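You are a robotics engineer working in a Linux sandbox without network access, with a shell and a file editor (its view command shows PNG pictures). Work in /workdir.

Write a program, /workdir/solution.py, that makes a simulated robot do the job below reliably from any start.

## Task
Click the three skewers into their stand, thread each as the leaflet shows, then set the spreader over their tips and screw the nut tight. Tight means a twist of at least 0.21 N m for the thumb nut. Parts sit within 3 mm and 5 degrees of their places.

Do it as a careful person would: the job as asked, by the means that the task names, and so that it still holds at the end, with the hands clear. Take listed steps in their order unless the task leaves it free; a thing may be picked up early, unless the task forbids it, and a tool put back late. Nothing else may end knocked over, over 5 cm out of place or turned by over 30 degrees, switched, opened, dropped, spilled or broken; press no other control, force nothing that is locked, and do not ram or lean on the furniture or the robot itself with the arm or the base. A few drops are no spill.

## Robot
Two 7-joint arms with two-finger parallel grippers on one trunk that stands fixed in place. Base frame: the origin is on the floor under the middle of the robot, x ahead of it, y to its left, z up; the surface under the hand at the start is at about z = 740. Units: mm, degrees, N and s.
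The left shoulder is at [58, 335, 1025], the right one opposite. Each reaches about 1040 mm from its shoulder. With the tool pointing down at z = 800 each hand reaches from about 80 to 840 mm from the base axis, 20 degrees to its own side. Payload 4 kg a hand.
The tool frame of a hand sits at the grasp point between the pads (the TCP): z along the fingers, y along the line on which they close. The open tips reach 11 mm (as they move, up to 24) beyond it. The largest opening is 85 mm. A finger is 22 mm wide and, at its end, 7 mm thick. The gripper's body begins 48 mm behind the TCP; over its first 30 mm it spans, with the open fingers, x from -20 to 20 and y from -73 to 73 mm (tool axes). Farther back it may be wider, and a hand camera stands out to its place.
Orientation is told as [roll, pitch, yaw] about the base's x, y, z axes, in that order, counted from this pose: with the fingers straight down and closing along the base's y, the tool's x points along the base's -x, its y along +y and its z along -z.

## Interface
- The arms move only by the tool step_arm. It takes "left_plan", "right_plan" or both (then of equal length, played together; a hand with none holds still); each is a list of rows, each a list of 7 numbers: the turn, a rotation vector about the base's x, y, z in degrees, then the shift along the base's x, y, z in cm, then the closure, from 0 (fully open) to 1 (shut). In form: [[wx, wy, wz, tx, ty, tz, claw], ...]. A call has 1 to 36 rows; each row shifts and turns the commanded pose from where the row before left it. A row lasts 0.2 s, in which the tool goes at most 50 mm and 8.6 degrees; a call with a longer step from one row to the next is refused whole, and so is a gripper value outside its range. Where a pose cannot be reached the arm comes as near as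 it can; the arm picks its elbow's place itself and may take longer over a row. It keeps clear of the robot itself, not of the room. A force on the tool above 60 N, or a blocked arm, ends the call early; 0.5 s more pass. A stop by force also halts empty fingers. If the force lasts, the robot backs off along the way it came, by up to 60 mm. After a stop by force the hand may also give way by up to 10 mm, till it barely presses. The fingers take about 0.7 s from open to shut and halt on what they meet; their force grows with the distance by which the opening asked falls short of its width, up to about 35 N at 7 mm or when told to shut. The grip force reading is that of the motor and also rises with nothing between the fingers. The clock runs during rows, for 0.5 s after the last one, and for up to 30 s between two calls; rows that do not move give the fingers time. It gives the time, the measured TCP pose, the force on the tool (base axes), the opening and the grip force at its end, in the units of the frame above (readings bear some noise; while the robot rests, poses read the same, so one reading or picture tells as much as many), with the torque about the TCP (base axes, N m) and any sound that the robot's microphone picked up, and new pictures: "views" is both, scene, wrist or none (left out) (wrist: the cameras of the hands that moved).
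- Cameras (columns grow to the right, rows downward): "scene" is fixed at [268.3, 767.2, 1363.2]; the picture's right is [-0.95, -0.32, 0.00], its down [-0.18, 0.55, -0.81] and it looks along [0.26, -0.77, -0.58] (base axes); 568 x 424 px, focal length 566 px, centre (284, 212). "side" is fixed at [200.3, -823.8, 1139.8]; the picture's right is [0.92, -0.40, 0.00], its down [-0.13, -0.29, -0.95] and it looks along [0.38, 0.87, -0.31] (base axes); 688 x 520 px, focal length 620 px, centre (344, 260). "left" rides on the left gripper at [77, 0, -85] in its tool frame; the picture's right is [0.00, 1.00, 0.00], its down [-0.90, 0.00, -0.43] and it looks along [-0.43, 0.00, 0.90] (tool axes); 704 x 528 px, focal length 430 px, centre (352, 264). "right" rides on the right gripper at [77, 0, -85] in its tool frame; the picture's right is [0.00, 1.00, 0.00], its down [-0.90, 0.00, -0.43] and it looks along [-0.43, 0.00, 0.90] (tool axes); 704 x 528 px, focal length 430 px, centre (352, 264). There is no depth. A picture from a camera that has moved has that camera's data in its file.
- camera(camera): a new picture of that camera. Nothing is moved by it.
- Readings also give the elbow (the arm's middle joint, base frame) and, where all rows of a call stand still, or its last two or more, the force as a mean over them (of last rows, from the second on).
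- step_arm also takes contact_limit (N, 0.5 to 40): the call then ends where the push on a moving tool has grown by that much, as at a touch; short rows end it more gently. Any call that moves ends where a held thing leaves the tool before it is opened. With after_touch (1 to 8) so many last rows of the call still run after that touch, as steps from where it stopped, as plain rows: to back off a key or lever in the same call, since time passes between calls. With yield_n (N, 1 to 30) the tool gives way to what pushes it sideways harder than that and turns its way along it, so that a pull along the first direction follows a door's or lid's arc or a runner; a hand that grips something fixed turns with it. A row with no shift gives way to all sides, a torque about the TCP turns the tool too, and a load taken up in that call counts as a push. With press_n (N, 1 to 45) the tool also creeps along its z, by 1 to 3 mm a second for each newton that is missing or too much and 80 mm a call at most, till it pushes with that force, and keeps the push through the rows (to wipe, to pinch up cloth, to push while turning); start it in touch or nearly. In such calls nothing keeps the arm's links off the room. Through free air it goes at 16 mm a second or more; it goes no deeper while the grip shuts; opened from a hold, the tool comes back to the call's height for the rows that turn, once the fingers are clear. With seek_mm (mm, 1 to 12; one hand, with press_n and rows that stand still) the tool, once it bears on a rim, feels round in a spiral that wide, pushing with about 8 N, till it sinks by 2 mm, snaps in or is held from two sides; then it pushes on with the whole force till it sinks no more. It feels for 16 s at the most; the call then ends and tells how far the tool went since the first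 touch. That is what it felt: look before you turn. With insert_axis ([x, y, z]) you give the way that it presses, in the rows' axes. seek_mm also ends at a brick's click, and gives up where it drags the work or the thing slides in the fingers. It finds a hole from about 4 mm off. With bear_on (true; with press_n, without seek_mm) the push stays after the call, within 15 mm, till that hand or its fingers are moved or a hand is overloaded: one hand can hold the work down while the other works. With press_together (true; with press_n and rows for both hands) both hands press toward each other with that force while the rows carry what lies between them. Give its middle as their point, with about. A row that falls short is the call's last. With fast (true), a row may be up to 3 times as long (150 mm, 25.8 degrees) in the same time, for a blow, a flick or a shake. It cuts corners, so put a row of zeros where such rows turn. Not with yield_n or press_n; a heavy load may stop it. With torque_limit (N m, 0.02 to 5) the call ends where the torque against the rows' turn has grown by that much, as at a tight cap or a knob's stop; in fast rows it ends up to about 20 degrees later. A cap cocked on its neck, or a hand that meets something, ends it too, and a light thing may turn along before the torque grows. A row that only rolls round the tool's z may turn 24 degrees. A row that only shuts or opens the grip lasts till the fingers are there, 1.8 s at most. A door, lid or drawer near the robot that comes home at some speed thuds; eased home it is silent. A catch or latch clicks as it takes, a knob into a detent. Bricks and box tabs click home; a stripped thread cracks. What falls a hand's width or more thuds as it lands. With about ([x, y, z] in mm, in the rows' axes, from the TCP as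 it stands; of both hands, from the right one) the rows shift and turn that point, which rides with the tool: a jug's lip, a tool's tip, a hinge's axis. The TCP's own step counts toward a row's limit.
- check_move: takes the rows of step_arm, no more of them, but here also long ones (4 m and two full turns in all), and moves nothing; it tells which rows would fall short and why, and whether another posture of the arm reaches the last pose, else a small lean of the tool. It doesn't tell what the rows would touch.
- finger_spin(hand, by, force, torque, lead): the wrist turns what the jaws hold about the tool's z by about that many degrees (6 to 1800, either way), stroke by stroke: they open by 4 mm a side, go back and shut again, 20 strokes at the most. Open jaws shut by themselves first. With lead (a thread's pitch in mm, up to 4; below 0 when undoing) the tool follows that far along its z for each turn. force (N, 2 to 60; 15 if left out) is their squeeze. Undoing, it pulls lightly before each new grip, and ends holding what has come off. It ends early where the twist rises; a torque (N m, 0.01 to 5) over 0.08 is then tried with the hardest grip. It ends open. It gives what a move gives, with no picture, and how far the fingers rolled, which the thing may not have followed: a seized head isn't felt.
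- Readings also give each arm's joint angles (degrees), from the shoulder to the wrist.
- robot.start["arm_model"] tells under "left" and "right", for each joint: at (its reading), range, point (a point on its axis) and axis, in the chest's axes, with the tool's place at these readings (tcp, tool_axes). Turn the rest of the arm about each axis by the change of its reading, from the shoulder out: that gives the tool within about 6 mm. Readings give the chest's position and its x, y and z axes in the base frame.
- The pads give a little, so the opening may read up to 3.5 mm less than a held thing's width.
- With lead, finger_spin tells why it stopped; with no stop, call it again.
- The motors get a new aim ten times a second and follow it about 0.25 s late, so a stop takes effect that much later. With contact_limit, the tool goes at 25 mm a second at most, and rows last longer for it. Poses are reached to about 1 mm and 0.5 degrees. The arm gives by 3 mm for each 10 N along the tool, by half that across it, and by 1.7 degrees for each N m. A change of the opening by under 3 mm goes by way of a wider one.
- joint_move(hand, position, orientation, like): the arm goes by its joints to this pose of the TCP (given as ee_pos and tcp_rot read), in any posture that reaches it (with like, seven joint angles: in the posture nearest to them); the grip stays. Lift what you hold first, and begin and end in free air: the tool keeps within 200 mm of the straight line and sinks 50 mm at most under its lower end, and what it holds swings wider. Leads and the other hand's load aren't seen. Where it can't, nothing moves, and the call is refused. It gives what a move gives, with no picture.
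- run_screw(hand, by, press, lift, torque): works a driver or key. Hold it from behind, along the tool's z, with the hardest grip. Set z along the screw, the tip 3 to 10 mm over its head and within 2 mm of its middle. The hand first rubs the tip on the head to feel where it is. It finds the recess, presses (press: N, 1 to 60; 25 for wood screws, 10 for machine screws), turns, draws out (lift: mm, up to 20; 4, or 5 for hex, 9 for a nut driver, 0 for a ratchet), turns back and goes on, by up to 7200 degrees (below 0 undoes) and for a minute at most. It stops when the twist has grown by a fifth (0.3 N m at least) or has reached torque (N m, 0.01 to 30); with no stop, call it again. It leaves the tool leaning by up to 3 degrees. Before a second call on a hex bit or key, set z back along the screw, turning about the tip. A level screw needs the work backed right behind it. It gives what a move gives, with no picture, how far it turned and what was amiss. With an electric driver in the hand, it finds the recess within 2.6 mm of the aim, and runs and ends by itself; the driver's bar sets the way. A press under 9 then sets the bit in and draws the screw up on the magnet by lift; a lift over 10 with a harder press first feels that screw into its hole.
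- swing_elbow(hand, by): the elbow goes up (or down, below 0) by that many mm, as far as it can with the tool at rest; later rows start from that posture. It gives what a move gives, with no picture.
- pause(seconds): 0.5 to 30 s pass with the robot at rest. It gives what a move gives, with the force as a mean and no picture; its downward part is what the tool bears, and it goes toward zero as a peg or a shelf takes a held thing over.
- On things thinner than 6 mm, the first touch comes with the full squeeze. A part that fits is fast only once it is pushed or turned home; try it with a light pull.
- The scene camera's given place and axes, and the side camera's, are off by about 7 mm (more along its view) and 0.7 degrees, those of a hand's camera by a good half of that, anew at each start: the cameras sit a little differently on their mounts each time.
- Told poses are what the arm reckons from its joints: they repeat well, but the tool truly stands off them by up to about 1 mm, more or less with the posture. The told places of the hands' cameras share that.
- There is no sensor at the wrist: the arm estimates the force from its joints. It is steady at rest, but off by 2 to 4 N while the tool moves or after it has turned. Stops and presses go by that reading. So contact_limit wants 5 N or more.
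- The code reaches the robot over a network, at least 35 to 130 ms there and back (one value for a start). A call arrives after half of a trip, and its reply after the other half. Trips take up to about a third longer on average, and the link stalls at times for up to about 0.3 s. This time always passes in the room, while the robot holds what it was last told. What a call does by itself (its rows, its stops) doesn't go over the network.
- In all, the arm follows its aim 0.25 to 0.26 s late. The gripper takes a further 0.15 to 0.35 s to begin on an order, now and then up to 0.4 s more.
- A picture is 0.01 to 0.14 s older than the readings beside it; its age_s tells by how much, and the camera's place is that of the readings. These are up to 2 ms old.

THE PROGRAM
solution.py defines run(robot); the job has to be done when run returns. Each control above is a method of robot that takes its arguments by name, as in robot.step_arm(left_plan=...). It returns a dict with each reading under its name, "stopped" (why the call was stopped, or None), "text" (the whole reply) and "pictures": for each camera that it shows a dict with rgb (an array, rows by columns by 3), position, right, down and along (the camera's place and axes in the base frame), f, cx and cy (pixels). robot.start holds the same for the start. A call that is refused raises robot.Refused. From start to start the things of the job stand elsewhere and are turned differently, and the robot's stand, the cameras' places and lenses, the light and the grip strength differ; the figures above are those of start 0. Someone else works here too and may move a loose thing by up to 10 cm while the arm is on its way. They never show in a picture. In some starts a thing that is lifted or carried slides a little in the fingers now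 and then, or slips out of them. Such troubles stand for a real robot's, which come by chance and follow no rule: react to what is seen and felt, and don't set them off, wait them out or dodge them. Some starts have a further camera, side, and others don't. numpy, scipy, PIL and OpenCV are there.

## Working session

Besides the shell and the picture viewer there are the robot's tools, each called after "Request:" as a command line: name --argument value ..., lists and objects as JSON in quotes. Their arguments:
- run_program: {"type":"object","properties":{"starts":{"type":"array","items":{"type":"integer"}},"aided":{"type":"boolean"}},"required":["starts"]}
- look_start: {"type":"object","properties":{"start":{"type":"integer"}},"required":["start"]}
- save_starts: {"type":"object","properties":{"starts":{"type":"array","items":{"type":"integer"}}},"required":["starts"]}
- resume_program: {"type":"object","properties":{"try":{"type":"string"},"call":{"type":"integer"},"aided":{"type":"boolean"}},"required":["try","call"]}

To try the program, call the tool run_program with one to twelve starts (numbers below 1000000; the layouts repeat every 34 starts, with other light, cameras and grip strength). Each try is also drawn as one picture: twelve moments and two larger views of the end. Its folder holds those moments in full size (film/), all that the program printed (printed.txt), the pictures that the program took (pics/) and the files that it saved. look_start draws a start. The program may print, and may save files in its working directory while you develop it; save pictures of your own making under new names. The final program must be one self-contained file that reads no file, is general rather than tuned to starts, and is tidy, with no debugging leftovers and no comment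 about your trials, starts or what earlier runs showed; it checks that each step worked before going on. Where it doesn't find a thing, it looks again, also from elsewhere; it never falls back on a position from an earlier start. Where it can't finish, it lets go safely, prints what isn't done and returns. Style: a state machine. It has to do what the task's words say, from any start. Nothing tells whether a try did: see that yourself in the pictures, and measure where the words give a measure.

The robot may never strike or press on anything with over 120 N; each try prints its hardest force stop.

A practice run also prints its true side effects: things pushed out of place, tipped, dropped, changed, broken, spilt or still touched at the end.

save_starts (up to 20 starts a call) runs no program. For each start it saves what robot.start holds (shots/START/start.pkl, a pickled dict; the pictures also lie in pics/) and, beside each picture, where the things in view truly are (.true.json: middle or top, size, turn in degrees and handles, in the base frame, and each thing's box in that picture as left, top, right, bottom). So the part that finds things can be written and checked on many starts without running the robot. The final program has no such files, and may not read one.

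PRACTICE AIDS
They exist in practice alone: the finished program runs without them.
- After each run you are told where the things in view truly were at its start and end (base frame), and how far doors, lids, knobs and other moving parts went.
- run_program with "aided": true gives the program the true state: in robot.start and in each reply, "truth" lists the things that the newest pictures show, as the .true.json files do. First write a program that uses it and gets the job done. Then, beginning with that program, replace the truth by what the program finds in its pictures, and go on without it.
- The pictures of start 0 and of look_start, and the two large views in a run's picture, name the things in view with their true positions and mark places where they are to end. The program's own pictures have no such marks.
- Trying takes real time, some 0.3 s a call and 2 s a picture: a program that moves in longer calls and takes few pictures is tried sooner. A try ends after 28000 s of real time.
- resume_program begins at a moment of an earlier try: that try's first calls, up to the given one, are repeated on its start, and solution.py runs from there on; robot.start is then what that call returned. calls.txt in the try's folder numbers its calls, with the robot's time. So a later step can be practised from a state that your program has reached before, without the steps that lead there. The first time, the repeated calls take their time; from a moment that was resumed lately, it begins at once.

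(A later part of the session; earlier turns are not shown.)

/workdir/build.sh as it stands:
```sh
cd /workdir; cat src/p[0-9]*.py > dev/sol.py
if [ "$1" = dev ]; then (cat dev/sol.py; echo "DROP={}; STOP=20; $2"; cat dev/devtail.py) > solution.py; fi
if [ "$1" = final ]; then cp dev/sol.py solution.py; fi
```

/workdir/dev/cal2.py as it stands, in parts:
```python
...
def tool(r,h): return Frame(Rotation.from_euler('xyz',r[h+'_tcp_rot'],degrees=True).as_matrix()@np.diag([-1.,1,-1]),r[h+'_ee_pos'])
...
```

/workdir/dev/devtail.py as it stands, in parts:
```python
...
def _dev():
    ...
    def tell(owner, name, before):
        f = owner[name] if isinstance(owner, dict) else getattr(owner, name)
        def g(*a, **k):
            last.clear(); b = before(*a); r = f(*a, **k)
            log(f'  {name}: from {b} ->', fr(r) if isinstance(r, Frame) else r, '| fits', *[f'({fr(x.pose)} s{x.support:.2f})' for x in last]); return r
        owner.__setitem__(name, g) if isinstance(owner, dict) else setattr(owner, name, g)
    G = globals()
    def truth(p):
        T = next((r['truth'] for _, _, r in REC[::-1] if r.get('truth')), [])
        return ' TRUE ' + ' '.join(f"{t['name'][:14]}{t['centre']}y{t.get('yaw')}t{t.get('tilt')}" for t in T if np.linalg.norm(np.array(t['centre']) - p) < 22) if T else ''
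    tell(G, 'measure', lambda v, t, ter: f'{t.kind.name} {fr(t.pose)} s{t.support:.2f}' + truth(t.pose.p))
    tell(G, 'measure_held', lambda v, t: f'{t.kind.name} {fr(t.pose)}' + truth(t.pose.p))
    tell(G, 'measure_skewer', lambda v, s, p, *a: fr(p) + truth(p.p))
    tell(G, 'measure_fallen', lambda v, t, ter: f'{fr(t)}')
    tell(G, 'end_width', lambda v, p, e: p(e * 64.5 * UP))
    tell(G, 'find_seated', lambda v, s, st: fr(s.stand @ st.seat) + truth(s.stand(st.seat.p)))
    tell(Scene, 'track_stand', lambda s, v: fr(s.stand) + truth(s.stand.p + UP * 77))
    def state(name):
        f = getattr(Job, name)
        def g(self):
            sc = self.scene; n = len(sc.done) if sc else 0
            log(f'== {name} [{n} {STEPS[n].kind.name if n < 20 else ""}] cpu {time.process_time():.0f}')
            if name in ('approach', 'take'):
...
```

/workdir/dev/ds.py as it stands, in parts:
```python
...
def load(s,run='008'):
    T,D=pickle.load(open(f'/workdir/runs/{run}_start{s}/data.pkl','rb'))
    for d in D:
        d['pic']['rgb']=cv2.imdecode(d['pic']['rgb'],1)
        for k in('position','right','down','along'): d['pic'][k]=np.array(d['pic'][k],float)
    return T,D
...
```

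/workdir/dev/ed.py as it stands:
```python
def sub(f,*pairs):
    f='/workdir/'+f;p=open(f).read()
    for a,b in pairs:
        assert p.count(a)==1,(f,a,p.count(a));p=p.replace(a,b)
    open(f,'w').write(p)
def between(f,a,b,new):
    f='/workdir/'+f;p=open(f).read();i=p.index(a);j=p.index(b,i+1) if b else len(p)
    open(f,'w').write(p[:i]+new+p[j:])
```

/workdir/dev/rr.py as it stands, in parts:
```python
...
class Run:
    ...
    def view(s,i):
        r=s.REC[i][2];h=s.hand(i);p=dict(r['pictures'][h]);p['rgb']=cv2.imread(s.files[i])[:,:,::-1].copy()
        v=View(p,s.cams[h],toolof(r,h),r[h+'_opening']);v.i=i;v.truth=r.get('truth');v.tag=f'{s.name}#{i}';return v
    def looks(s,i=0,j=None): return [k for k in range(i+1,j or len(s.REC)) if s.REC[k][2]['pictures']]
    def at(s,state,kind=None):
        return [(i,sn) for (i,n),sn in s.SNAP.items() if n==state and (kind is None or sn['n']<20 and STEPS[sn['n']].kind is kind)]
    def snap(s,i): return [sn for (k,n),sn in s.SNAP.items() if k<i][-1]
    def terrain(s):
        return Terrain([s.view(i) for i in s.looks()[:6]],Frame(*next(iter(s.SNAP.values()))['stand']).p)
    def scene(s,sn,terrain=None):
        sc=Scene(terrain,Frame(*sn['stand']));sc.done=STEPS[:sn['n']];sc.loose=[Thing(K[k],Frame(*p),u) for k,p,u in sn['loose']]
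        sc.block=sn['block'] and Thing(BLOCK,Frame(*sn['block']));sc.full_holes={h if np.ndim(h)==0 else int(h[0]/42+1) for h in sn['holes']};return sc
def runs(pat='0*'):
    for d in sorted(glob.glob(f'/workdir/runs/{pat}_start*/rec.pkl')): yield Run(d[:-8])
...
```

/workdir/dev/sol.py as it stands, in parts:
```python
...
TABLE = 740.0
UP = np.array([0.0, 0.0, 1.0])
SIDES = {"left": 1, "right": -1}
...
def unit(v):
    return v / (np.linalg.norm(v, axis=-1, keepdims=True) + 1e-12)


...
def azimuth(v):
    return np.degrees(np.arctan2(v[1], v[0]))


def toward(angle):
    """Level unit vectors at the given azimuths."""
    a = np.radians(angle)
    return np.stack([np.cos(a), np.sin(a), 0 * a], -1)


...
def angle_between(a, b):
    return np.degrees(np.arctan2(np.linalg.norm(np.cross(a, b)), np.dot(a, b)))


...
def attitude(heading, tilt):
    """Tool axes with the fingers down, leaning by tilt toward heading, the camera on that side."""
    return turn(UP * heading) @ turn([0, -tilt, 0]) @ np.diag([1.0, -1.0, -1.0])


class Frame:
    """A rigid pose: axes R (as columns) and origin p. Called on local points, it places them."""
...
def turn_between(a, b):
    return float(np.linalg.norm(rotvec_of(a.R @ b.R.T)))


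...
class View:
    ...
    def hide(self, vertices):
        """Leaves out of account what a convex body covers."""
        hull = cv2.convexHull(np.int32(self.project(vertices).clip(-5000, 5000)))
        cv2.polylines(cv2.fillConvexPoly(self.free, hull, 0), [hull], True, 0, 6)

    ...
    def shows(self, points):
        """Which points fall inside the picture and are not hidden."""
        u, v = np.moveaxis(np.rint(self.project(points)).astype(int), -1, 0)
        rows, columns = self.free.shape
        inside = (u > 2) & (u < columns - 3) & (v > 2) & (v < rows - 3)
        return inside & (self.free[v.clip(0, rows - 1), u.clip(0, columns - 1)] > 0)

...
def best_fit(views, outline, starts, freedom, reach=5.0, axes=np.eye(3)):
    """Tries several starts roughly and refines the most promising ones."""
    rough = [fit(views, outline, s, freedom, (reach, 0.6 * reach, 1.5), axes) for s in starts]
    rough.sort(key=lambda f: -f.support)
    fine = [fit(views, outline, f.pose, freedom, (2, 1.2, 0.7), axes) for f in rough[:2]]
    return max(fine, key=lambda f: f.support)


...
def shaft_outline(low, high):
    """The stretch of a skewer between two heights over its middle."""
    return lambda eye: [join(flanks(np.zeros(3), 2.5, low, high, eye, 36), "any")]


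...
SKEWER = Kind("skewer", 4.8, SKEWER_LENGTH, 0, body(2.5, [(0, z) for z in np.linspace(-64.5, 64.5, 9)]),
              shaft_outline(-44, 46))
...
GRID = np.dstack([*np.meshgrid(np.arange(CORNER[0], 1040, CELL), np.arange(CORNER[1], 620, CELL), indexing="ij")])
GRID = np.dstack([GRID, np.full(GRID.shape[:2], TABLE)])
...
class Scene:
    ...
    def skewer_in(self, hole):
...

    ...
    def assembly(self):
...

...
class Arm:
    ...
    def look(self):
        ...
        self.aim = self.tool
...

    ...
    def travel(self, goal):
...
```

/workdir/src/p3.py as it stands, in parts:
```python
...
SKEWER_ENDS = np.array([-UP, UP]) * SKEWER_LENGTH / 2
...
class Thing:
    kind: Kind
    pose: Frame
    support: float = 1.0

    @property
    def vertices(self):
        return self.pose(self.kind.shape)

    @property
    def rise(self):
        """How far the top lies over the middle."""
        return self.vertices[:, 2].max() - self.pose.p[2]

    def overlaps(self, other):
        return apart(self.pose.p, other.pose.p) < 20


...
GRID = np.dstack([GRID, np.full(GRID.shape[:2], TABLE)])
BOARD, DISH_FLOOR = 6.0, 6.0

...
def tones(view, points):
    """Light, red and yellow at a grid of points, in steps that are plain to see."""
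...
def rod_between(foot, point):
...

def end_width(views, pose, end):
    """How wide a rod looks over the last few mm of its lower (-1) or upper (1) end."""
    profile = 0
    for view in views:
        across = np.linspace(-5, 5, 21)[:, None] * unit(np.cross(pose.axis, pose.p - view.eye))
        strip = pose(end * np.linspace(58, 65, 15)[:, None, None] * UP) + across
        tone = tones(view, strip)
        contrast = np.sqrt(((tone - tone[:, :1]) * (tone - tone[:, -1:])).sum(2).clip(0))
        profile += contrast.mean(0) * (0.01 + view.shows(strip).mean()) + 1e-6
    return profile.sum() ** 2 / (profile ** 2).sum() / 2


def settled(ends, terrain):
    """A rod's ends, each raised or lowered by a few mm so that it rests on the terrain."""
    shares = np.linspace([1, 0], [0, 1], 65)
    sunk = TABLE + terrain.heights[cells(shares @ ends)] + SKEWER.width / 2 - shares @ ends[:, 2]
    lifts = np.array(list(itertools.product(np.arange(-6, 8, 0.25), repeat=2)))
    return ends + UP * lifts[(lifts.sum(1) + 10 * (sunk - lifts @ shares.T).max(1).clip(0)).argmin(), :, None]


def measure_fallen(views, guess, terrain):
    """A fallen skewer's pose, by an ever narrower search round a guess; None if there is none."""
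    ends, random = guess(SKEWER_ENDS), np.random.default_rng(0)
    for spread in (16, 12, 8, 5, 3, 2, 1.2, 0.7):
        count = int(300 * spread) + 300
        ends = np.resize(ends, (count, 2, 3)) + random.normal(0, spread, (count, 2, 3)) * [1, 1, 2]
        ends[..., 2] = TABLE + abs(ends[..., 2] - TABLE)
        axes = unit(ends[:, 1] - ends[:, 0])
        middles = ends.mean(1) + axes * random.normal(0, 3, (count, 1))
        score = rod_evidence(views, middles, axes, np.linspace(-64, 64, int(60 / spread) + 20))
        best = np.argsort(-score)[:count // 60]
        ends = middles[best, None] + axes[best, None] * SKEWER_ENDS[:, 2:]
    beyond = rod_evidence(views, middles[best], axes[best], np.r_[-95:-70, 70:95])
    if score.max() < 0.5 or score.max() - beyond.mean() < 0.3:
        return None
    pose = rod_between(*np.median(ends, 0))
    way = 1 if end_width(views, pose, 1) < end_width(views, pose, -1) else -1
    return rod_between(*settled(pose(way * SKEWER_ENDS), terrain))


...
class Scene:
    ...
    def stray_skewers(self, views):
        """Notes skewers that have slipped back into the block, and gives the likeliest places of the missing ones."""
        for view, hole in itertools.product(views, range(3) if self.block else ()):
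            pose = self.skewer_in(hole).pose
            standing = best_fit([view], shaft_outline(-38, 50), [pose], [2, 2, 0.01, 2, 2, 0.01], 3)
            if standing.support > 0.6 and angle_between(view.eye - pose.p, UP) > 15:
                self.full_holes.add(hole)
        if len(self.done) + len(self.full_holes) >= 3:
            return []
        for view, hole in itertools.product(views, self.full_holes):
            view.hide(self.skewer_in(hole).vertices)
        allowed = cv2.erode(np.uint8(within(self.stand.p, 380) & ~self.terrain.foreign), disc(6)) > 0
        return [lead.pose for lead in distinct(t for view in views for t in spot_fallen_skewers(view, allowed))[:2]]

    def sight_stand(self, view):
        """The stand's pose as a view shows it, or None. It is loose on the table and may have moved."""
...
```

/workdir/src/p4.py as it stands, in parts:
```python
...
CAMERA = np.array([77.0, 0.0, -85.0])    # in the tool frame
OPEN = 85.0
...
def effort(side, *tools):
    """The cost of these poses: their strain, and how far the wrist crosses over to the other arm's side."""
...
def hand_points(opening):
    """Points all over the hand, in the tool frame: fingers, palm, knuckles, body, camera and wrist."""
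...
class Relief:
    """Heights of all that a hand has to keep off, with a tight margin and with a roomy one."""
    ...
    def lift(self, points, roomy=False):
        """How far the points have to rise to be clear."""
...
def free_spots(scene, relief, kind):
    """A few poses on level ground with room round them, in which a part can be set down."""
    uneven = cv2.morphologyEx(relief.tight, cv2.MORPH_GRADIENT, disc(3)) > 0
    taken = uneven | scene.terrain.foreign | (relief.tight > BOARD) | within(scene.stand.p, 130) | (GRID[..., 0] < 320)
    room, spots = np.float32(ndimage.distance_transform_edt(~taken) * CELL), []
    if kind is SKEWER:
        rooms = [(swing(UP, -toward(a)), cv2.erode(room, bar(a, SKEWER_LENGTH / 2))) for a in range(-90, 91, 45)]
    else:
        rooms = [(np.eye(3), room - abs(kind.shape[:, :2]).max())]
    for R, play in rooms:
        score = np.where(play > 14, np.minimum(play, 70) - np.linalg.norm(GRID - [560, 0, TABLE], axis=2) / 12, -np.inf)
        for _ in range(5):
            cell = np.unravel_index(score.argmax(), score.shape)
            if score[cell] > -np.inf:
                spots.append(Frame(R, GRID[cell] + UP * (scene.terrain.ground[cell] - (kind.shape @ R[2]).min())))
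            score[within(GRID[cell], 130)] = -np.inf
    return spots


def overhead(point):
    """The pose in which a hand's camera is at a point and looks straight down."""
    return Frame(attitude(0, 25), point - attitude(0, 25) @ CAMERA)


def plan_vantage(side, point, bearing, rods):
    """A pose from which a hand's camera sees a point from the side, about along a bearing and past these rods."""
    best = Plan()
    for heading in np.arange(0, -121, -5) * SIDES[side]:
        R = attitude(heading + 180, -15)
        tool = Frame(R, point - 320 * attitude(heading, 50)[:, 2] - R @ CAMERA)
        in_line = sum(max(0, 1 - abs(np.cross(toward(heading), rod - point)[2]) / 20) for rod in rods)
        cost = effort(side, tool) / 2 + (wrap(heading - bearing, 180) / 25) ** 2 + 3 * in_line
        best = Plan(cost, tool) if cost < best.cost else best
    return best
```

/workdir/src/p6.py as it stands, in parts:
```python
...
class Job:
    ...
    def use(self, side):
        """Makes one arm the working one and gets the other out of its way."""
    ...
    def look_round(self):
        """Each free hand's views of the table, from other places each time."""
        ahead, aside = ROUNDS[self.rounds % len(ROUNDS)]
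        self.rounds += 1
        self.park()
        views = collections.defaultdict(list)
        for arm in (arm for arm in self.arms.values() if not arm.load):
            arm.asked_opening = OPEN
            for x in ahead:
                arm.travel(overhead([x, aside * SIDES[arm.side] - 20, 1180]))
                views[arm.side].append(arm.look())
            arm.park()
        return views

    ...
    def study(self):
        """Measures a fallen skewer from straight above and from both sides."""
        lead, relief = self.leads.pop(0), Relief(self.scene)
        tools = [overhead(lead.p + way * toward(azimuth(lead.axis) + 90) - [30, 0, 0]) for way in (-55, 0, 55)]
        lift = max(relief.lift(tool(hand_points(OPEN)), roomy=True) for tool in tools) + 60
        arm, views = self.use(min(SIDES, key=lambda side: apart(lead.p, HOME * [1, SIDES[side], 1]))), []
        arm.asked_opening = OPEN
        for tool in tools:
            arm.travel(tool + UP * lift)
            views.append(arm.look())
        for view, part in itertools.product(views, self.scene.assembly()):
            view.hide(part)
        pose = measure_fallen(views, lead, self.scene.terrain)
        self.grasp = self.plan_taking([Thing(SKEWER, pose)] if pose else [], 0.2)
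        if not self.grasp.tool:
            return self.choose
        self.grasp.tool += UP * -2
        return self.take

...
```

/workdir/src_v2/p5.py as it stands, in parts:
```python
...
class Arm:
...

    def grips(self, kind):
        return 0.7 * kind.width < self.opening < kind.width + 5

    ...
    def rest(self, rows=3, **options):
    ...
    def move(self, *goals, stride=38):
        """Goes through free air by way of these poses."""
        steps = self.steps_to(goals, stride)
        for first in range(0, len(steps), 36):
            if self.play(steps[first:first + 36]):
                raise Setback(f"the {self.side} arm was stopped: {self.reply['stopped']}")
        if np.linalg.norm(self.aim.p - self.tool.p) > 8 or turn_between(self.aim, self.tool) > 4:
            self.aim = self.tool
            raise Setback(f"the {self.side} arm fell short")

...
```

```bash
cd /workdir; cat dev/dset.py; echo ------; cat dev/t35.py; echo ------; cat dev/t36.py; echo -----; cat dev/tv.py; echo ----; ls runs | tail -30
```

```text
from rr import *
def small(v,p,rad=42):
    "crop a view round p to save memory"
    u=v.project(p);n=int(rad*v.f/v.depth(p));x0,y0=np.maximum(np.int32(u)-n,0);x1,y1=np.int32(u)+n
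    w=copy.copy(v);w.rgb,w.layers,w.free=[a[y0:y1,x0:x1].copy() for a in(v.rgb,v.layers,v.free)];w.centre=v.centre-[x0,y0];w.truth=None;return w
def collect(pat):
    out=[]
    for r in runs(pat):
        ter=r.terrain();keys=list(r.SNAP)
        for n,(i,name) in enumerate(keys):
            sn=r.SNAP[i,name]
            if name!='take' or STEPS[sn['n']].kind is SKEWER: continue
            k=STEPS[sn['n']].kind;lo=r.view(i);hi=r.view(r.looks(0,i)[-1]);tip=lo.tool([0,0,20])
            p=min((Frame(*p) for kk,p,u in sn['loose'] if kk==k.name),key=lambda p:apart(p.p,tip))
            t0=min((Thing(k,Frame(*q),u) for kk,q,u in r.SNAP[keys[n-1]]['loose'] if kk==k.name),key=lambda t:apart(t.pose.p,p.p))
            near=lambda v,p:min([t for t in v.truth or [] if np.linalg.norm(t['centre']-p)<12],key=lambda t:np.linalg.norm(t['centre']-p),default=None)
            c=cells(p.p);w=(slice(c[0]-40,c[0]+40),slice(c[1]-40,c[1]+40))
            d=dict(tag=lo.tag,kind=k.name,pose=p,pose0=t0.pose,s0=t0.support,true=near(lo,p.p),hi=small(hi,p.p,80 if k is SPREADER else 42),lo=small(lo,p.p,80 if k is SPREADER else 42),ter=(w,ter.ground[w].copy(),ter.heights[w].copy()))
            if [x[1] for x in keys[n+1:n+3]]==['carry','align']:
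                j=keys[n+2][0]+1;v=r.view(j);q=v.tool@Frame(*r.SNAP[keys[n+2]]['hold']).inverse()
                d.update(held=small(v,q.p,80 if k is SPREADER else 42),hpose=q,htrue=near(v,q.p),grip=toolof(r.REC[keys[n+1][0]-1][2],sn['side']))
            out.append(d)
    pickle.dump(out,open(f'cache/ds{pat}.pkl','wb'));return out
def dset(*pats): return [d for p in pats for d in pickle.load(open(f'/workdir/dev/cache/ds{p}.pkl','rb'))]
class Ter:
    def __init__(s,d):
        s.ground,s.heights=np.zeros((2,*GRID.shape[:2]),np.float32);w,s.ground[d['ter'][0]],s.heights[d['ter'][0]]=d['ter']
def known(d):
    "true flat pose on the table and in the hand, or None"
    k=K[d['kind']];t=d['true']
    if k in LAYERS and (not t or t['tilt']): return None,None
    z=(t['foot_top_z'][0] if t else TABLE+d['ter'][1][40,40])+k.height/2
    yaw=d['pose'].yaw if not(t and k.period) else d['pose'].yaw+wrap(t['yaw']-d['pose'].yaw,k.period)
    p=fit([d['lo']],k.outline,upright(at_height(d['pose'].p,z),yaw),[3,3,.01,.01,.01,.01 if t else 3]).pose;q=None
    if 'held' in d:
        g=d['grip'].inverse()@p;g.p[1]=0;q=d['held'].tool@g;h=d['htrue']
        if h and k.period: q=Frame(turn(UP*wrap(h['yaw']-q.yaw,k.period))@q.R,q.p)
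        if h and (abs(h['tilt']-q.lean)>1.6 or abs(h['centre'][2]-q.p[2])>1.8): q=None
    return p,q
if __name__=='__main__': print(len(collect(sys.argv[1])))
------
from rr import *
from types import SimpleNamespace as NS
D=pickle.load(open('cache/rods0.pkl','rb'))
for name in sys.argv[1:] or D:
    r=Run(int(name));ter=r.terrain()
    for i,sn in r.at('search')[:1]:
        sc=r.scene(r.snap(i+17),ter);ter.place_dish(sc.stand.p);sc.loose=[t for t in sc.loose if t.kind is not SKEWER];V=[r.view(j) for j in r.looks(i)[:6]]
        for v in V:
            for p in sc.assembly(): v.hide(p)
        t0=time.time();L=sc.stray_skewers(V);print(name,sc.full_holes,[(np.int32(l.p[:2]),int(azimuth(l.axis))) for l in L],f'{time.time()-t0:.1f}s')
        job=Job.__new__(Job);job.scene=sc;job.tried=[];job.arm=NS(side='left',tool=overhead([500,0,1000]))
        for l in L:
            p=measure_fallen([v for v in V if v.shows(l(SKEWER.shape)).mean()>.5],l,ter)
            if not p: print('   none');continue
            t0=time.time();g=job.plan_taking([Thing(SKEWER,p)],.2);print('  ',p(SKEWER_ENDS).ravel(),f'{time.time()-t0:.1f}s cost {g.cost:.1f}',g.tool and (g.side,round(g.tool.yaw),round(g.tool.lean),g.opening,g.hold.p))
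            if not g.tool: continue
            rel=Relief(sc);f=job.plan_fitting(g.side,g.hold,rel)
            if f.tool: print('     direct',f.cost,f.tool.yaw,f.tool.lean);continue
            t0=time.time();S=free_spots(sc,rel,SKEWER);s=job.plan_setting_down(g.side,g.hold,rel,S)
            if not s.tool: print('     NO SETDOWN',len(S));continue
            q=s.tool@g.hold.inverse();print('     down',len(S),f'{s.cost:.1f}',q(SKEWER_ENDS).ravel(),f'{time.time()-t0:.1f}s')
            t0=time.time();g=job.plan_taking([Thing(SKEWER,rod_between(*settled(q(SKEWER_ENDS)*[1,1,0]+745*UP,ter)))],.2);f=job.plan_fitting(g.side,g.hold,rel)
            print('     again',f'{g.cost:.1f} {time.time()-t0:.1f}s',g.side,round(g.tool.yaw),round(g.tool.lean),f.tool and (round(f.cost,1),round(f.tool.yaw),round(f.tool.lean)))
------
from rr import *
ims=[];out=[]
for r in runs(sys.argv[1]):
    ter=r.terrain();lines=[l for l in open(r.dir+'/log.txt') if 'measure_fallen' in l]
    for (i,sn),l in zip(r.at('study'),lines):
        sc=r.scene(sn,ter);ter.place_dish(sc.stand.p);V=[r.view(j) for j in r.looks(i)[:3]]
        for v in V:
            for p in sc.assembly(): v.hide(p)
        a=l.split('from ')[1].split('->')[0];c=np.array(a[1:a.index(']')].split(),float);az=float(a.split(' to ')[1])
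        p=measure_fallen(V,Frame(swing(UP,toward(az)),c),ter)
        out.append((r.dir,i,c,az,p and (p.R,p.p)))
        v=V[1];im=cv2.resize(v.rgb,None,fx=1,fy=1)
        if p:
            for e,col in zip(v.project(p(SKEWER_ENDS*1.07)),((0,0,255),(255,0,0))): cv2.circle(im,tuple(np.int32(e)),3,col,-1)
        n=int(200*v.f/v.depth(c));ims.append(label(cv2.resize(cropat(im,v.project(c),n),(270,270),interpolation=cv2.INTER_AREA),v.tag))
pickle.dump(out,open(f'cache/study{sys.argv[1]}.pkl','wb'))
print(len(ims));sheet([im for im,o in zip(ims,out) if o[4]],7,'a');sheet([cv2.resize(im,(180,180)) for im,o in zip(ims,out) if not o[4]],8,'b')
-----
from sol import *
import sol,pickle,time
from ds import load,sheet,STARTS
np.set_printoptions(precision=2,suppress=True,linewidth=170)
def told(p):
    u,_,v=np.linalg.svd(np.stack([p['right'],p['down'],p['along']],1));return Frame(u@v,p['position'])
def toolof(r,h): return Frame(Rotation.from_euler('xyz',r[h+'_tcp_rot'],degrees=True).as_matrix()@np.diag([-1.,1,-1]),r[h+'_ee_pos'])
def views(s,cal=True):
    T,D=load(s);cams={}
    for d in D:
        h=d['hand']
        if h not in cams: cams[h]=Camera(toolof(d['read'],h).inverse()@told(d['pic']))
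    f=f'/workdir/dev/cache/cam{s}.pkl'
    import os
    if cal is True and os.path.exists(f): cams=pickle.load(open(f,'rb'));cal=False
    for d in D:
        h=d['hand'];d['view']=View(d['pic'],cams[h],toolof(d['read'],h),d['read'][h+'_opening'])
    if cal:
        for h in cams: assert calibrate(cams[h],[d['view'] for d in D if d['hand']==h and d['tag']=='survey'])
        for d in D: d['view'].develop()
        pickle.dump(cams,open(f,'wb'))
    return T,D,cams
def draw(v,outline,pose,k=1,im=None,col=(0,255,255)):
    if im is None: im=cv2.resize(v.rgb,None,fx=k,fy=k,interpolation=cv2.INTER_CUBIC)
    for P,_,cue in outline(pose.inverse()(v.eye)):
        for u in v.project(pose(P)):
            cv2.circle(im,tuple(np.int32(np.clip(((u+.5)*k-.5)*16,-1e6,1e6))),12,col,-1,cv2.LINE_AA,4)
    return im
def cropat(im,u,n):
    return cv2.getRectSubPix(im,(n,n),(float(round(u[0]))+.5*(n%2==0),float(round(u[1]))+.5*(n%2==0)))
def tune(model,q,items,free=[3,3,3,.01,.01,5],reach=1.,n=5,least=.3):
    q=np.array(q,float)
    for it in range(n):
        H=np.eye(len(q))*3;g=np.zeros(len(q));E=[]
        for p,V in items:
            m=model(q);f=fit(V,m,p,free,(4,2,1.5,1,.6));E.append(np.r_[f.pose.p-p.p,wrap(f.pose.yaw-p.yaw),f.support])
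            if f.support<least: continue
            J=[];Y=[];ms=[model(q+.02*np.eye(len(q))[i]) for i in range(len(q))]
            for v in V:
                e=f.pose.inverse()(v.eye);ps=[x(e) for x in ms]
                for j,(P,t,c) in enumerate(m(e)):
                    nn,o,st,sz=trace(v,f.pose(P),t@f.pose.R.T,c,reach);w=st.clip(0,1)/(1+(o/.6/reach)**2)*v.shows(f.pose(P))
                    J.append(np.column_stack([np.array([((x[j][0]-P)*(nn@f.pose.R)).sum(1)/.02 for x in ps]).T,nn,np.radians(np.cross(f.pose(P)-f.pose.p,nn))])*w[:,None]);Y.append(o*w)
            J=np.vstack(J);Y=np.concatenate(Y);A,B=J[:,:-6],J[:,-6:];Pj=B@np.linalg.inv(B.T@B+np.diag(1/np.square(free)))
            A=A-Pj@(B.T@A);H+=A.T@A;g+=A.T@Y
        q+=np.linalg.solve(H,g)
    print(len(items),q,'\n   ',np.mean(E,0),np.std(E,0),np.min(E,0)[-1]);return q
----
008_start28
008_start30
008_start31
008_start32
008_start33
008_start4
009_start170
009_start171
009_start179
009_start188
009_start194
009_start198
009_start200
009_start202
010_start207
010_start209
010_start210
010_start211
010_start212
010_start214
010_start215
010_start216
011_start217
011_start219
011_start220
011_start223
011_start225
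011_start229
011_start230
011_start231
```

```bash
cd /workdir/dev; cat > t40.py <<'E'
from rr import *
for r in list(runs('010'))+list(runs('011')):
    ter=r.terrain()
    for i,sn in r.at('search')[:3]:
        L=r.looks(i)[:6]
        if len(L)<6: continue
        sc=r.scene(r.snap(L[-1]+3),ter);V=[r.view(j) for j in L]
        if not sc.block: continue
        for v in V:
            for p in sc.assembly(): v.hide(p)
        out=[]
        for h in range(3):
            pose=sc.skewer_in(h).pose
            W=[v for v in V if angle_between(v.eye-pose.p,UP)>15 and v.shows(pose(SKEWER.shape)).mean()>.8]
            s=[best_fit([v],shaft_outline(-38,50),[pose],[2,2,.01,2,2,.01],3).support for v in W]
            out.append(f"{'F' if h in sn['holes'] else '-'}{np.int32(np.array(s)*100)}")
        print(r.name,i,*out)
E
python t40.py
```

```text
207 27 F[46] F[41 85] -[24 14]
207 54 F[] -[] -[12]
207 109 -[15] -[15] -[]
209 28 F[53] F[47] -[22 22]
209 55 -[] F[] -[]
209 99 -[18 14] -[15] -[17]
210 27 F[] F[43] -[13]
210 54 F[] -[] -[]
210 88 -[19 14] -[ 9 14] -[9]
211 28 F[82 49] F[82 46 90] -[ 7  7 10]
211 55 F[] -[] -[]
211 93 -[10 17] -[13 17] -[8]
212 28 F[57 51] F[69 59 93] -[26 31 21]
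212 55 F[] -[] -[]
212 89 -[21 18] -[18] -[19]
214 28 -[8 9] F[51 92] F[89 81]
214 55 -[] -[] F[]
214 93 -[14 18] -[13 15] -[16]
215 29 F[40 95] F[84 90 56] -[20 19 16]
215 56 F[] -[] -[]
215 90 -[14 12] -[17] -[20]
216 33 F[90 40] F[83 49] -[ 7 26 14]
216 60 F[] -[] -[]
216 94 -[29 13] -[ 8 23] -[8]
217 28 F[] F[90] -[16]
217 72 F[70] F[] -[]
217 81 F[70] F[93] -[14]
219 28 F[] F[] -[20]
219 79 F[91 91] -[24 12] -[24]
219 127 -[31 12] -[22 10] -[26]
220 29 F[89 86 62] F[34 46 64] -[22 17 36 18]
220 79 F[53] -[15] -[]
220 125 -[16] -[17] -[]
223 30 F[88 92 68] F[88 52] -[13 21]
223 101 -[19 20] F[87 92] -[22 19]
223 148 -[15 36] -[22 16] -[12 20]
225 28 -[14] F[43] F[50]
225 77 -[10 36] F[92] -[16]
225 106 -[22] F[47] -[19]
229 28 -[] F[97] F[90]
229 75 F[23 11] -[15 13] -[16]
229 123 -[27  9] -[20 14] -[17]
230 28 F[39 43] F[41 86] -[ 8 11 16]
230 55 F[] F[] -[]
230 112 -[44 42] -[63 18] -[18]
231 29 -[16 10] F[47 47] F[94 83]
231 84 -[13 20] F[88 80] -[18 14]
231 112 -[15  9] F[87 52] -[11 21]
```

```bash
cd /workdir/dev; cat > e1.py <<'E'
from ed import *
sub('src/p3.py',("BOARD, DISH_FLOOR = 6.0, 6.0","BOARD, DISH_FLOOR = 6.0, 9.0"))
between('src/p3.py','def end_width(','def settled(','''def end_match(views, pose):
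    """How well the views show a skewer's blunt foot and its tapering point near the ends of a pose."""
    heights = np.r_[np.linspace(-64.5, -52, 10), np.linspace(53, 65.5, 10)]
    flank = np.column_stack([heights, np.interp(heights, [52, 66], [2.5, 0.5])])
    sole = np.array([[-65.7, -1.2], [-65.7, 0], [-65.7, 1.2]])
    shifts, total = np.dstack(np.mgrid[-7:7.1:0.5, -1:1.1:0.25]), 0

    def edge(view, points, step):
        plane = np.array([pose.axis, unit(np.cross(pose.axis, pose.p - view.eye))])
        points = pose.p + (shifts.reshape(-1, 1, 2) + points) @ plane
        change = np.linalg.norm(tones(view, points + step @ plane) - tones(view, points - step @ plane), axis=2)
        return np.where(view.shows(points), change / (change + 2), 0.15).reshape(*shifts.shape[:2], -1)

    for view in views:
        sides = np.sqrt(edge(view, flank, [0, 0.7]) * edge(view, flank * [1, -1], [0, 0.7]))
        foot = sides[..., :10].sum(2) + edge(view, sole, [0.7, 0]).sum(2)
        total += foot.max(1) + sides[..., 10:].sum(2).max(1)
    return total.max()


''')
sub('src/p3.py',
("""    pose = rod_between(*np.median(ends, 0))
    way = 1 if end_width(views, pose, 1) < end_width(views, pose, -1) else -1
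    return rod_between(*settled(pose(way * SKEWER_ENDS), terrain))
""","""    ends = np.median(ends, 0)
    ends = max(ends, ends[::-1], key=lambda pair: end_match(views, rod_between(*pair)))
    return rod_between(*settled(ends, terrain))
"""),
("np.arange(-6, 8, 0.25)","np.arange(-2.5, 3.1, 0.25)"),
("""        for view, hole in itertools.product(views, range(3) if self.block else ()):
            pose = self.skewer_in(hole).pose
            standing = best_fit([view], shaft_outline(-38, 50), [pose], [2, 2, 0.01, 2, 2, 0.01], 3)
            if standing.support > 0.6 and angle_between(view.eye - pose.p, UP) > 15:
                self.full_holes.add(hole)
        if len(self.done) + len(self.full_holes) >= 3:
            return []
""","""        if len(self.done) + len(self.full_holes) >= 3:
            return []
        for view, hole in itertools.product(views, range(3) if self.block else ()):
            pose = self.skewer_in(hole).pose
            if view.shows(pose(SKEWER.shape)).mean() > 0.6 and angle_between(view.eye - pose.p, UP) > 15:
                if best_fit([view], shaft_outline(-38, 50), [pose], [2, 2, 0.01, 2, 2, 0.01], 3).support > 0.45:
                    self.full_holes.add(hole)
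"""))
sub('src/p5.py',("""        if np.linalg.norm(self.aim.p - self.tool.p) > 8 or turn_between(self.aim, self.tool) > 4:
            self.aim = self.tool
            raise""","""        if self.lags:
            self.rest(5)
        if self.lags:
            self.aim = self.tool
            raise"""),
("""    def grips(self, kind):""","""    @property
    def lags(self):
        return np.linalg.norm(self.aim.p - self.tool.p) > 8 or turn_between(self.aim, self.tool) > 4

    def grips(self, kind):"""))
sub('dev/devtail.py',("tell(G, 'end_width', lambda v, p, e: p(e * 64.5 * UP))","tell(G, 'end_match', lambda v, p: p(64.5 * UP))"))
E
python e1.py; cd ..; sh build.sh; cd dev; cat > t41.py <<'E'
from dset import *
D=pickle.load(open('cache/rods2.pkl','rb'))
t0=time.time()
m=np.array([(end_match(V,p)-end_match(V,rod_between(*p(-SKEWER_ENDS))))/len(V) for _,V,p in D]);print((m[:34]<0).sum(),(m[34:]<0).sum(),np.round(m,1),time.time()-t0)
E
python t41.py; grep -h -B3 'fell short' ../runs/011*/log.txt | cut -c1-220 | head -60
```

```text
1 2 [ 0.5  0.   0.2  2.6  2.1  1.   1.1  2.4  0.8  1.1  1.7  1.7  0.5  0.7  2.   0.3  0.1  1.5  0.9  1.2  0.6 -0.   1.8  0.4  1.7  1.7  1.2  1.8  1.4  2.   1.9  1.8  1.7
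  1.5  0.4  0.9  1.1  1.2  0.5 -0.2  0.5  0.7  0.8  0.4  0.5  0.6  0.4 -0.   1.4  2. ] 1.0616791248321533
  stand [629.4  50.3 740. ] yaw 0.6 lean 0.0 spreader[754 214 753]0.98 tomato[676 171 757]0.97 pepper[546 209 750]0.94 pepper[458 240 744]0.92 pepper[666 228 750]0.91 tomato[ 613 -153  757]0.96 shrimp[ 676 -218  746]0.96
== carry [0 skewer] cpu 72
   #89 284.8 l n12 [682.0, 54.8, 944.5] F [2.3, -1.3, 1.4] op 4.9 j [ 12  39 -19  76  17  40 -11] 
!! SETBACK the left arm fell short
--
   #160 479.8 r n1 [684.8, 38.3, 836.1] F [-0.9, 0.3, -0.8] op 14.7 j [  9  63 -25  52  -5  55  71] 
== check [0 skewer] cpu 104
   #161 481.0 r n3 [683.4, 33.8, 928.4] F [-0.2, -0.2, -1.7] op 14.7 j [ 10  57 -25  45  -5  66  67] 
!! SETBACK the right arm fell short
--
== choose [1 skewer] cpu 143
== study [1 skewer] cpu 143
   #227 681.7 l n18 [259.7, 188.1, 917.5] F [-0.3, 1.0, 0.8] op 85.0 j [-21 -16 -66 144   6  24 -52] {'left hand out of reach, approached as far as the arm can': 'row 16 (row 16: joint 4 at its end (1 is at the shoulder)
!! SETBACK the left arm fell short
--
   #244 734.9 l n11 [365.8, 196.1, 831.1] F [-0.4, 0.7, 1.9] op 85.0 j [   3   28  -44  144   99   35 -136] 
   #245 736.3 l n3 views=wrist [365.9, 196.2, 831.4] F [-0.2, 0.7, 1.9] op 85.0 j [   3   28  -44  144  100   35 -136] 
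   #246 740.5 l n8 [308.7, 196.1, 899.7] F [0.5, 2.1, 1.5] op 85.0 j [ -67   -7 -104  144   31   15  -68] {'left hand out of reach, approached as far as the arm can': 'row 7 (row 7: joint 4 at its end (1 is at the should
!! SETBACK the left arm fell short
--
   #265 807.2 l n12 [369.4, 190.0, 819.1] F [-1.0, 1.6, 3.3] op 85.0 j [  19   26  -24  144  108   27 -145] 
   #266 808.5 l n3 views=wrist [369.3, 190.2, 819.4] F [-0.6, 1.4, 2.7] op 85.0 j [  19   26  -24  144  108   27 -145] 
   #267 812.9 l n10 [314.9, 189.0, 885.5] F [-0.8, 1.8, 1.1] op 85.0 j [ -15   30  -86  145   76   55 -127] {'left hand out of reach, approached as far as the arm can': 'row 8 (row 8: joint 4 at its end (1 is at the shou
!! SETBACK the left arm fell short
--
!! SETBACK the skewer did not click in
== recover [2 skewer] cpu 123
   #165 498.6 r n10 [599.0, -59.1, 999.3] F [-0.4, -0.5, -0.4] op 4.5 j [-25  83 -70  60 -17  75 103] 
!! SETBACK the right arm fell short
--
   #181 551.6 r n18 [360.8, -155.0, 833.5] F [0.9, 1.6, 0.5] op 85.2 j [  32   22  -16  141   94   24 -137] 
   #182 552.9 r n3 views=wrist [361.0, -155.3, 833.4] F [-0.5, 1.5, 0.8] op 84.8 j [  32   22  -16  141   94   24 -137] 
   #183 556.4 r n8 [307.1, -156.3, 852.0] F [0.9, 0.4, 0.2] op 84.8 j [   8   29  -63  145   83   49 -140] {'right hand out of reach, approached as far as the arm can': 'row 8 (row 8: joint 4 at its end (1 is at the shou
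!! SETBACK the right arm fell short
--
   #201 610.0 r n11 [359.9, -165.7, 837.8] F [0.4, 0.6, -0.9] op 84.8 j [  40   20   -4  142   95   18 -137] 
   #202 611.2 r n3 views=wrist [360.3, -165.5, 838.4] F [-0.9, 0.9, 0.3] op 85.2 j [  40   20   -4  142   95   18 -136] 
   #203 615.0 r n8 [305.1, -165.6, 867.6] F [0.2, 0.1, 0.2] op 84.8 j [   5   21  -61  144   77   41 -131] {'right hand out of reach, approached as far as the arm can': 'row 8 (row 8: joint 4 at its end (1 is at the shou
!! SETBACK the right arm fell short
--
   #223 681.0 r n12 [362.7, -151.6, 825.1] F [-0.4, 0.8, 0.3] op 84.8 j [  40   24   -7  141   99   21 -143] 
   #224 682.1 r n3 views=wrist [362.8, -151.7, 825.4] F [0.7, -0.2, 1.8] op 84.8 j [  40   24   -7  141   99   21 -143] 
   #225 685.9 r n8 [308.4, -151.7, 846.9] F [1.6, 0.5, 0.6] op 84.8 j [  15   26  -53  144   85   43 -141] {'right hand out of reach, approached as far as the arm can': 'row 8 (row 8: joint 4 at its end (1 is at the shou
!! SETBACK the right arm fell short
--
   #245 761.4 r n12 [364.0, -149.3, 824.7] F [0.4, 1.1, 2.5] op 84.8 j [  84   31   52  142   70   -8 -112] 
   #246 762.5 r n3 views=wrist [364.2, -149.5, 824.8] F [1.0, -0.4, 2.3] op 84.8 j [  84   31   52  142   70   -8 -112] 
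   #247 766.2 r n8 [309.9, -148.5, 845.1] F [-0.9, 0.1, 2.3] op 84.8 j [  37   19  -23  145   84   29 -138] {'right hand out of reach, approached as far as the arm can': 'row 8 (row 8: joint 4 at its end (1 is at the sho
!! SETBACK the right arm fell short
--
   #264 815.3 r n11 [361.0, -166.8, 837.7] F [0.6, -0.3, 0.0] op 85.2 j [  43   20    0  143   96   16 -137] 
   #265 817.2 r n3 views=wrist [360.0, -167.3, 837.6] F [2.2, 0.5, 2.2] op 84.8 j [  43   20    0  143   96   16 -137] 
   #266 821.2 r n8 [305.4, -166.7, 868.0] F [0.0, 1.5, 1.5] op 84.8 j [   3   23  -64  144   77   44 -132] {'right hand out of reach, approached as far as the arm can': 'row 8 (row 8: joint 4 at its end (1 is at the shou
!! SETBACK the right arm fell short
```

```bash
cd /workdir/dev; cat > e2.py <<'E'
from ed import *
between('src/p4.py','def overhead(','def plan_vantage(','''def looking_at(point, distance, tilt=25):
    """The pose in which a hand's camera faces a point. With the usual tilt it looks straight down."""
    R = attitude(0, tilt)
    return Frame(R, point - distance * attitude(0, tilt - 25)[:, 2] - R @ CAMERA)


def plan_study(rod, relief):
    """The side, and three poses abreast, from which a hand's camera sees a lying rod closely."""
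    options, sideways = [], toward(azimuth(rod.axis) + 90)
    for side, tilt, distance in itertools.product(SIDES, (25, 10, -5), range(170, 420, 20)):
        tools = [looking_at(rod.p + way * sideways - [30, 0, 0], distance, tilt) for way in (-55, 0, 55)]
        if all(relief.lift(tool(hand_points(OPEN)), roomy=True) < -45 for tool in tools):
            options.append((effort(side, *tools) + distance / 30 - tilt / 20, side, tools))
    return min(options, key=lambda option: option[0])[1:]


''')
sub('src/p4.py',("(GRID[..., 0] < 320)","(GRID[..., 0] < 340)"))
sub('src/p6.py',("overhead([x, aside * SIDES[arm.side] - 20, 1180])","looking_at(np.array([x, aside * SIDES[arm.side] - 20, TABLE]), 440)"))
between('src/p6.py','        lead, relief = self.leads.pop(0)','            views.append(arm.look())\n        for view, part','''        lead = self.leads.pop(0)
        side, tools = plan_study(lead, Relief(self.scene))
        arm, views = self.use(side), []
        arm.asked_opening = OPEN
        for tool in tools:
            arm.travel(tool)
''')
E
python e2.py; cd ..; sh build.sh dev; cd dev; cat mock.py; timeout 550 python mock.py 4 | tail -5
```

```text
from tv import *
import sys,collections
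class Mock:
    class Refused(Exception): pass
    def __init__(s,n):
        s.start=pickle.load(open(f'/workdir/shots/{n}/start.pkl','rb'));s.t={h:toolof(s.start,h) for h in SIDES};s.r=dict(s.start);s.time=0;s.calls=0;s.worst=0
    def step_arm(s,left_plan=None,right_plan=None,**k):
        h='left' if left_plan is not None else 'right';rows=left_plan or right_plan;assert 1<=len(rows)<=36
        for r in rows:
            assert np.linalg.norm(r[:3])<8.6 and np.linalg.norm(r[3:6])<5 and 0<=r[6]<=1,r
            s.t[h]=Frame(turn(r[:3])@s.t[h].R,s.t[h].p+10*np.array(r[3:6]))
            if s.calls>4: s.worst=max(s.worst,strain(h,s.t[h]))
        if 'contact_limit' in k and job.arm.load is NUT and apart(s.t[h].p,job.scene.stand.p)<5: s.t[h].p[2]=920
        s.time+=.2*len(rows)+.6;s.calls+=1
        s.r=dict(s.r);s.r[h+'_ee_pos']=s.t[h].p;s.r[h+'_tcp_rot']=Rotation.from_matrix(s.t[h].R@np.diag([-1.,1,-1])).as_euler('xyz',degrees=True)
        s.r[h+'_joint angles']=[0]*7;s.r[h+'_opening']=85*(1-r[6]) if r[6]<1 else job.step.kind.width;s.r['heard']='snap';s.r['stopped']=None
        return s.r
    def finger_spin(s,**k): return dict(s.r,stopped='torque',**{'fingers rolled':'1.0'})
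real=Scene.review
sol.measure=lambda v,t,ter:t.pose;sol.measure_held=lambda v,t:t.pose;sol.measure_skewer=lambda v,s,p,t:p;Scene.track_stand=lambda s,v:True;sol.find_seated=lambda v,s,st:st.seat
sol.calibrate=lambda *a:True
take=Job.take;al=Job.align
def t2(self):
    p=self.grasp;print(f'{p.thing.kind.name[:3]}{np.int32(p.thing.pose.p[:2])} {p.side[0]} c{p.cost:.1f} h{p.tool.yaw:.0f} t{p.tool.lean:.0f} o{p.opening-p.thing.kind.width:.0f}',end=' ');return take(self)
def a2(self):
    p=self.placing;print(f'> c{p.cost:.1f} h{p.tool.yaw:.0f} z{(p.tool@self.arm.hold.inverse()).p[2]:.0f}',end=' | '+'\n'*(len(self.scene.done)%3==2));return al(self)
if '-v' in sys.argv: Job.take=t2;Job.align=a2
for n in [int(a) for a in sys.argv[1:] if a.isdigit()] or STARTS:
    T,D,cams=views(n);m=Mock(n);job=Job(m);lr=job.look_round
    def look_round():
        lr();return {h:[d['view'] for d in D if d['tag']=='survey' and d['hand']==h] for h in SIDES}
    job.look_round=look_round
    Scene.review=lambda s,v,a: real(s,v,a) if len(v)>1 and not s.done else None
    t0=time.time();job.run();print(n,'cpu %.0f time %.0f calls %d worst %.2f'%(time.time()-t0,m.time,m.calls,m.worst),job.scene.stand.p,job.scene.stand.yaw)
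The skewers are threaded, the spreader is on and the nut is tight.
4 cpu 55 time 581 calls 322 worst 1.00 [628.96  99.52 740.  ] -0.022869878259541565
```

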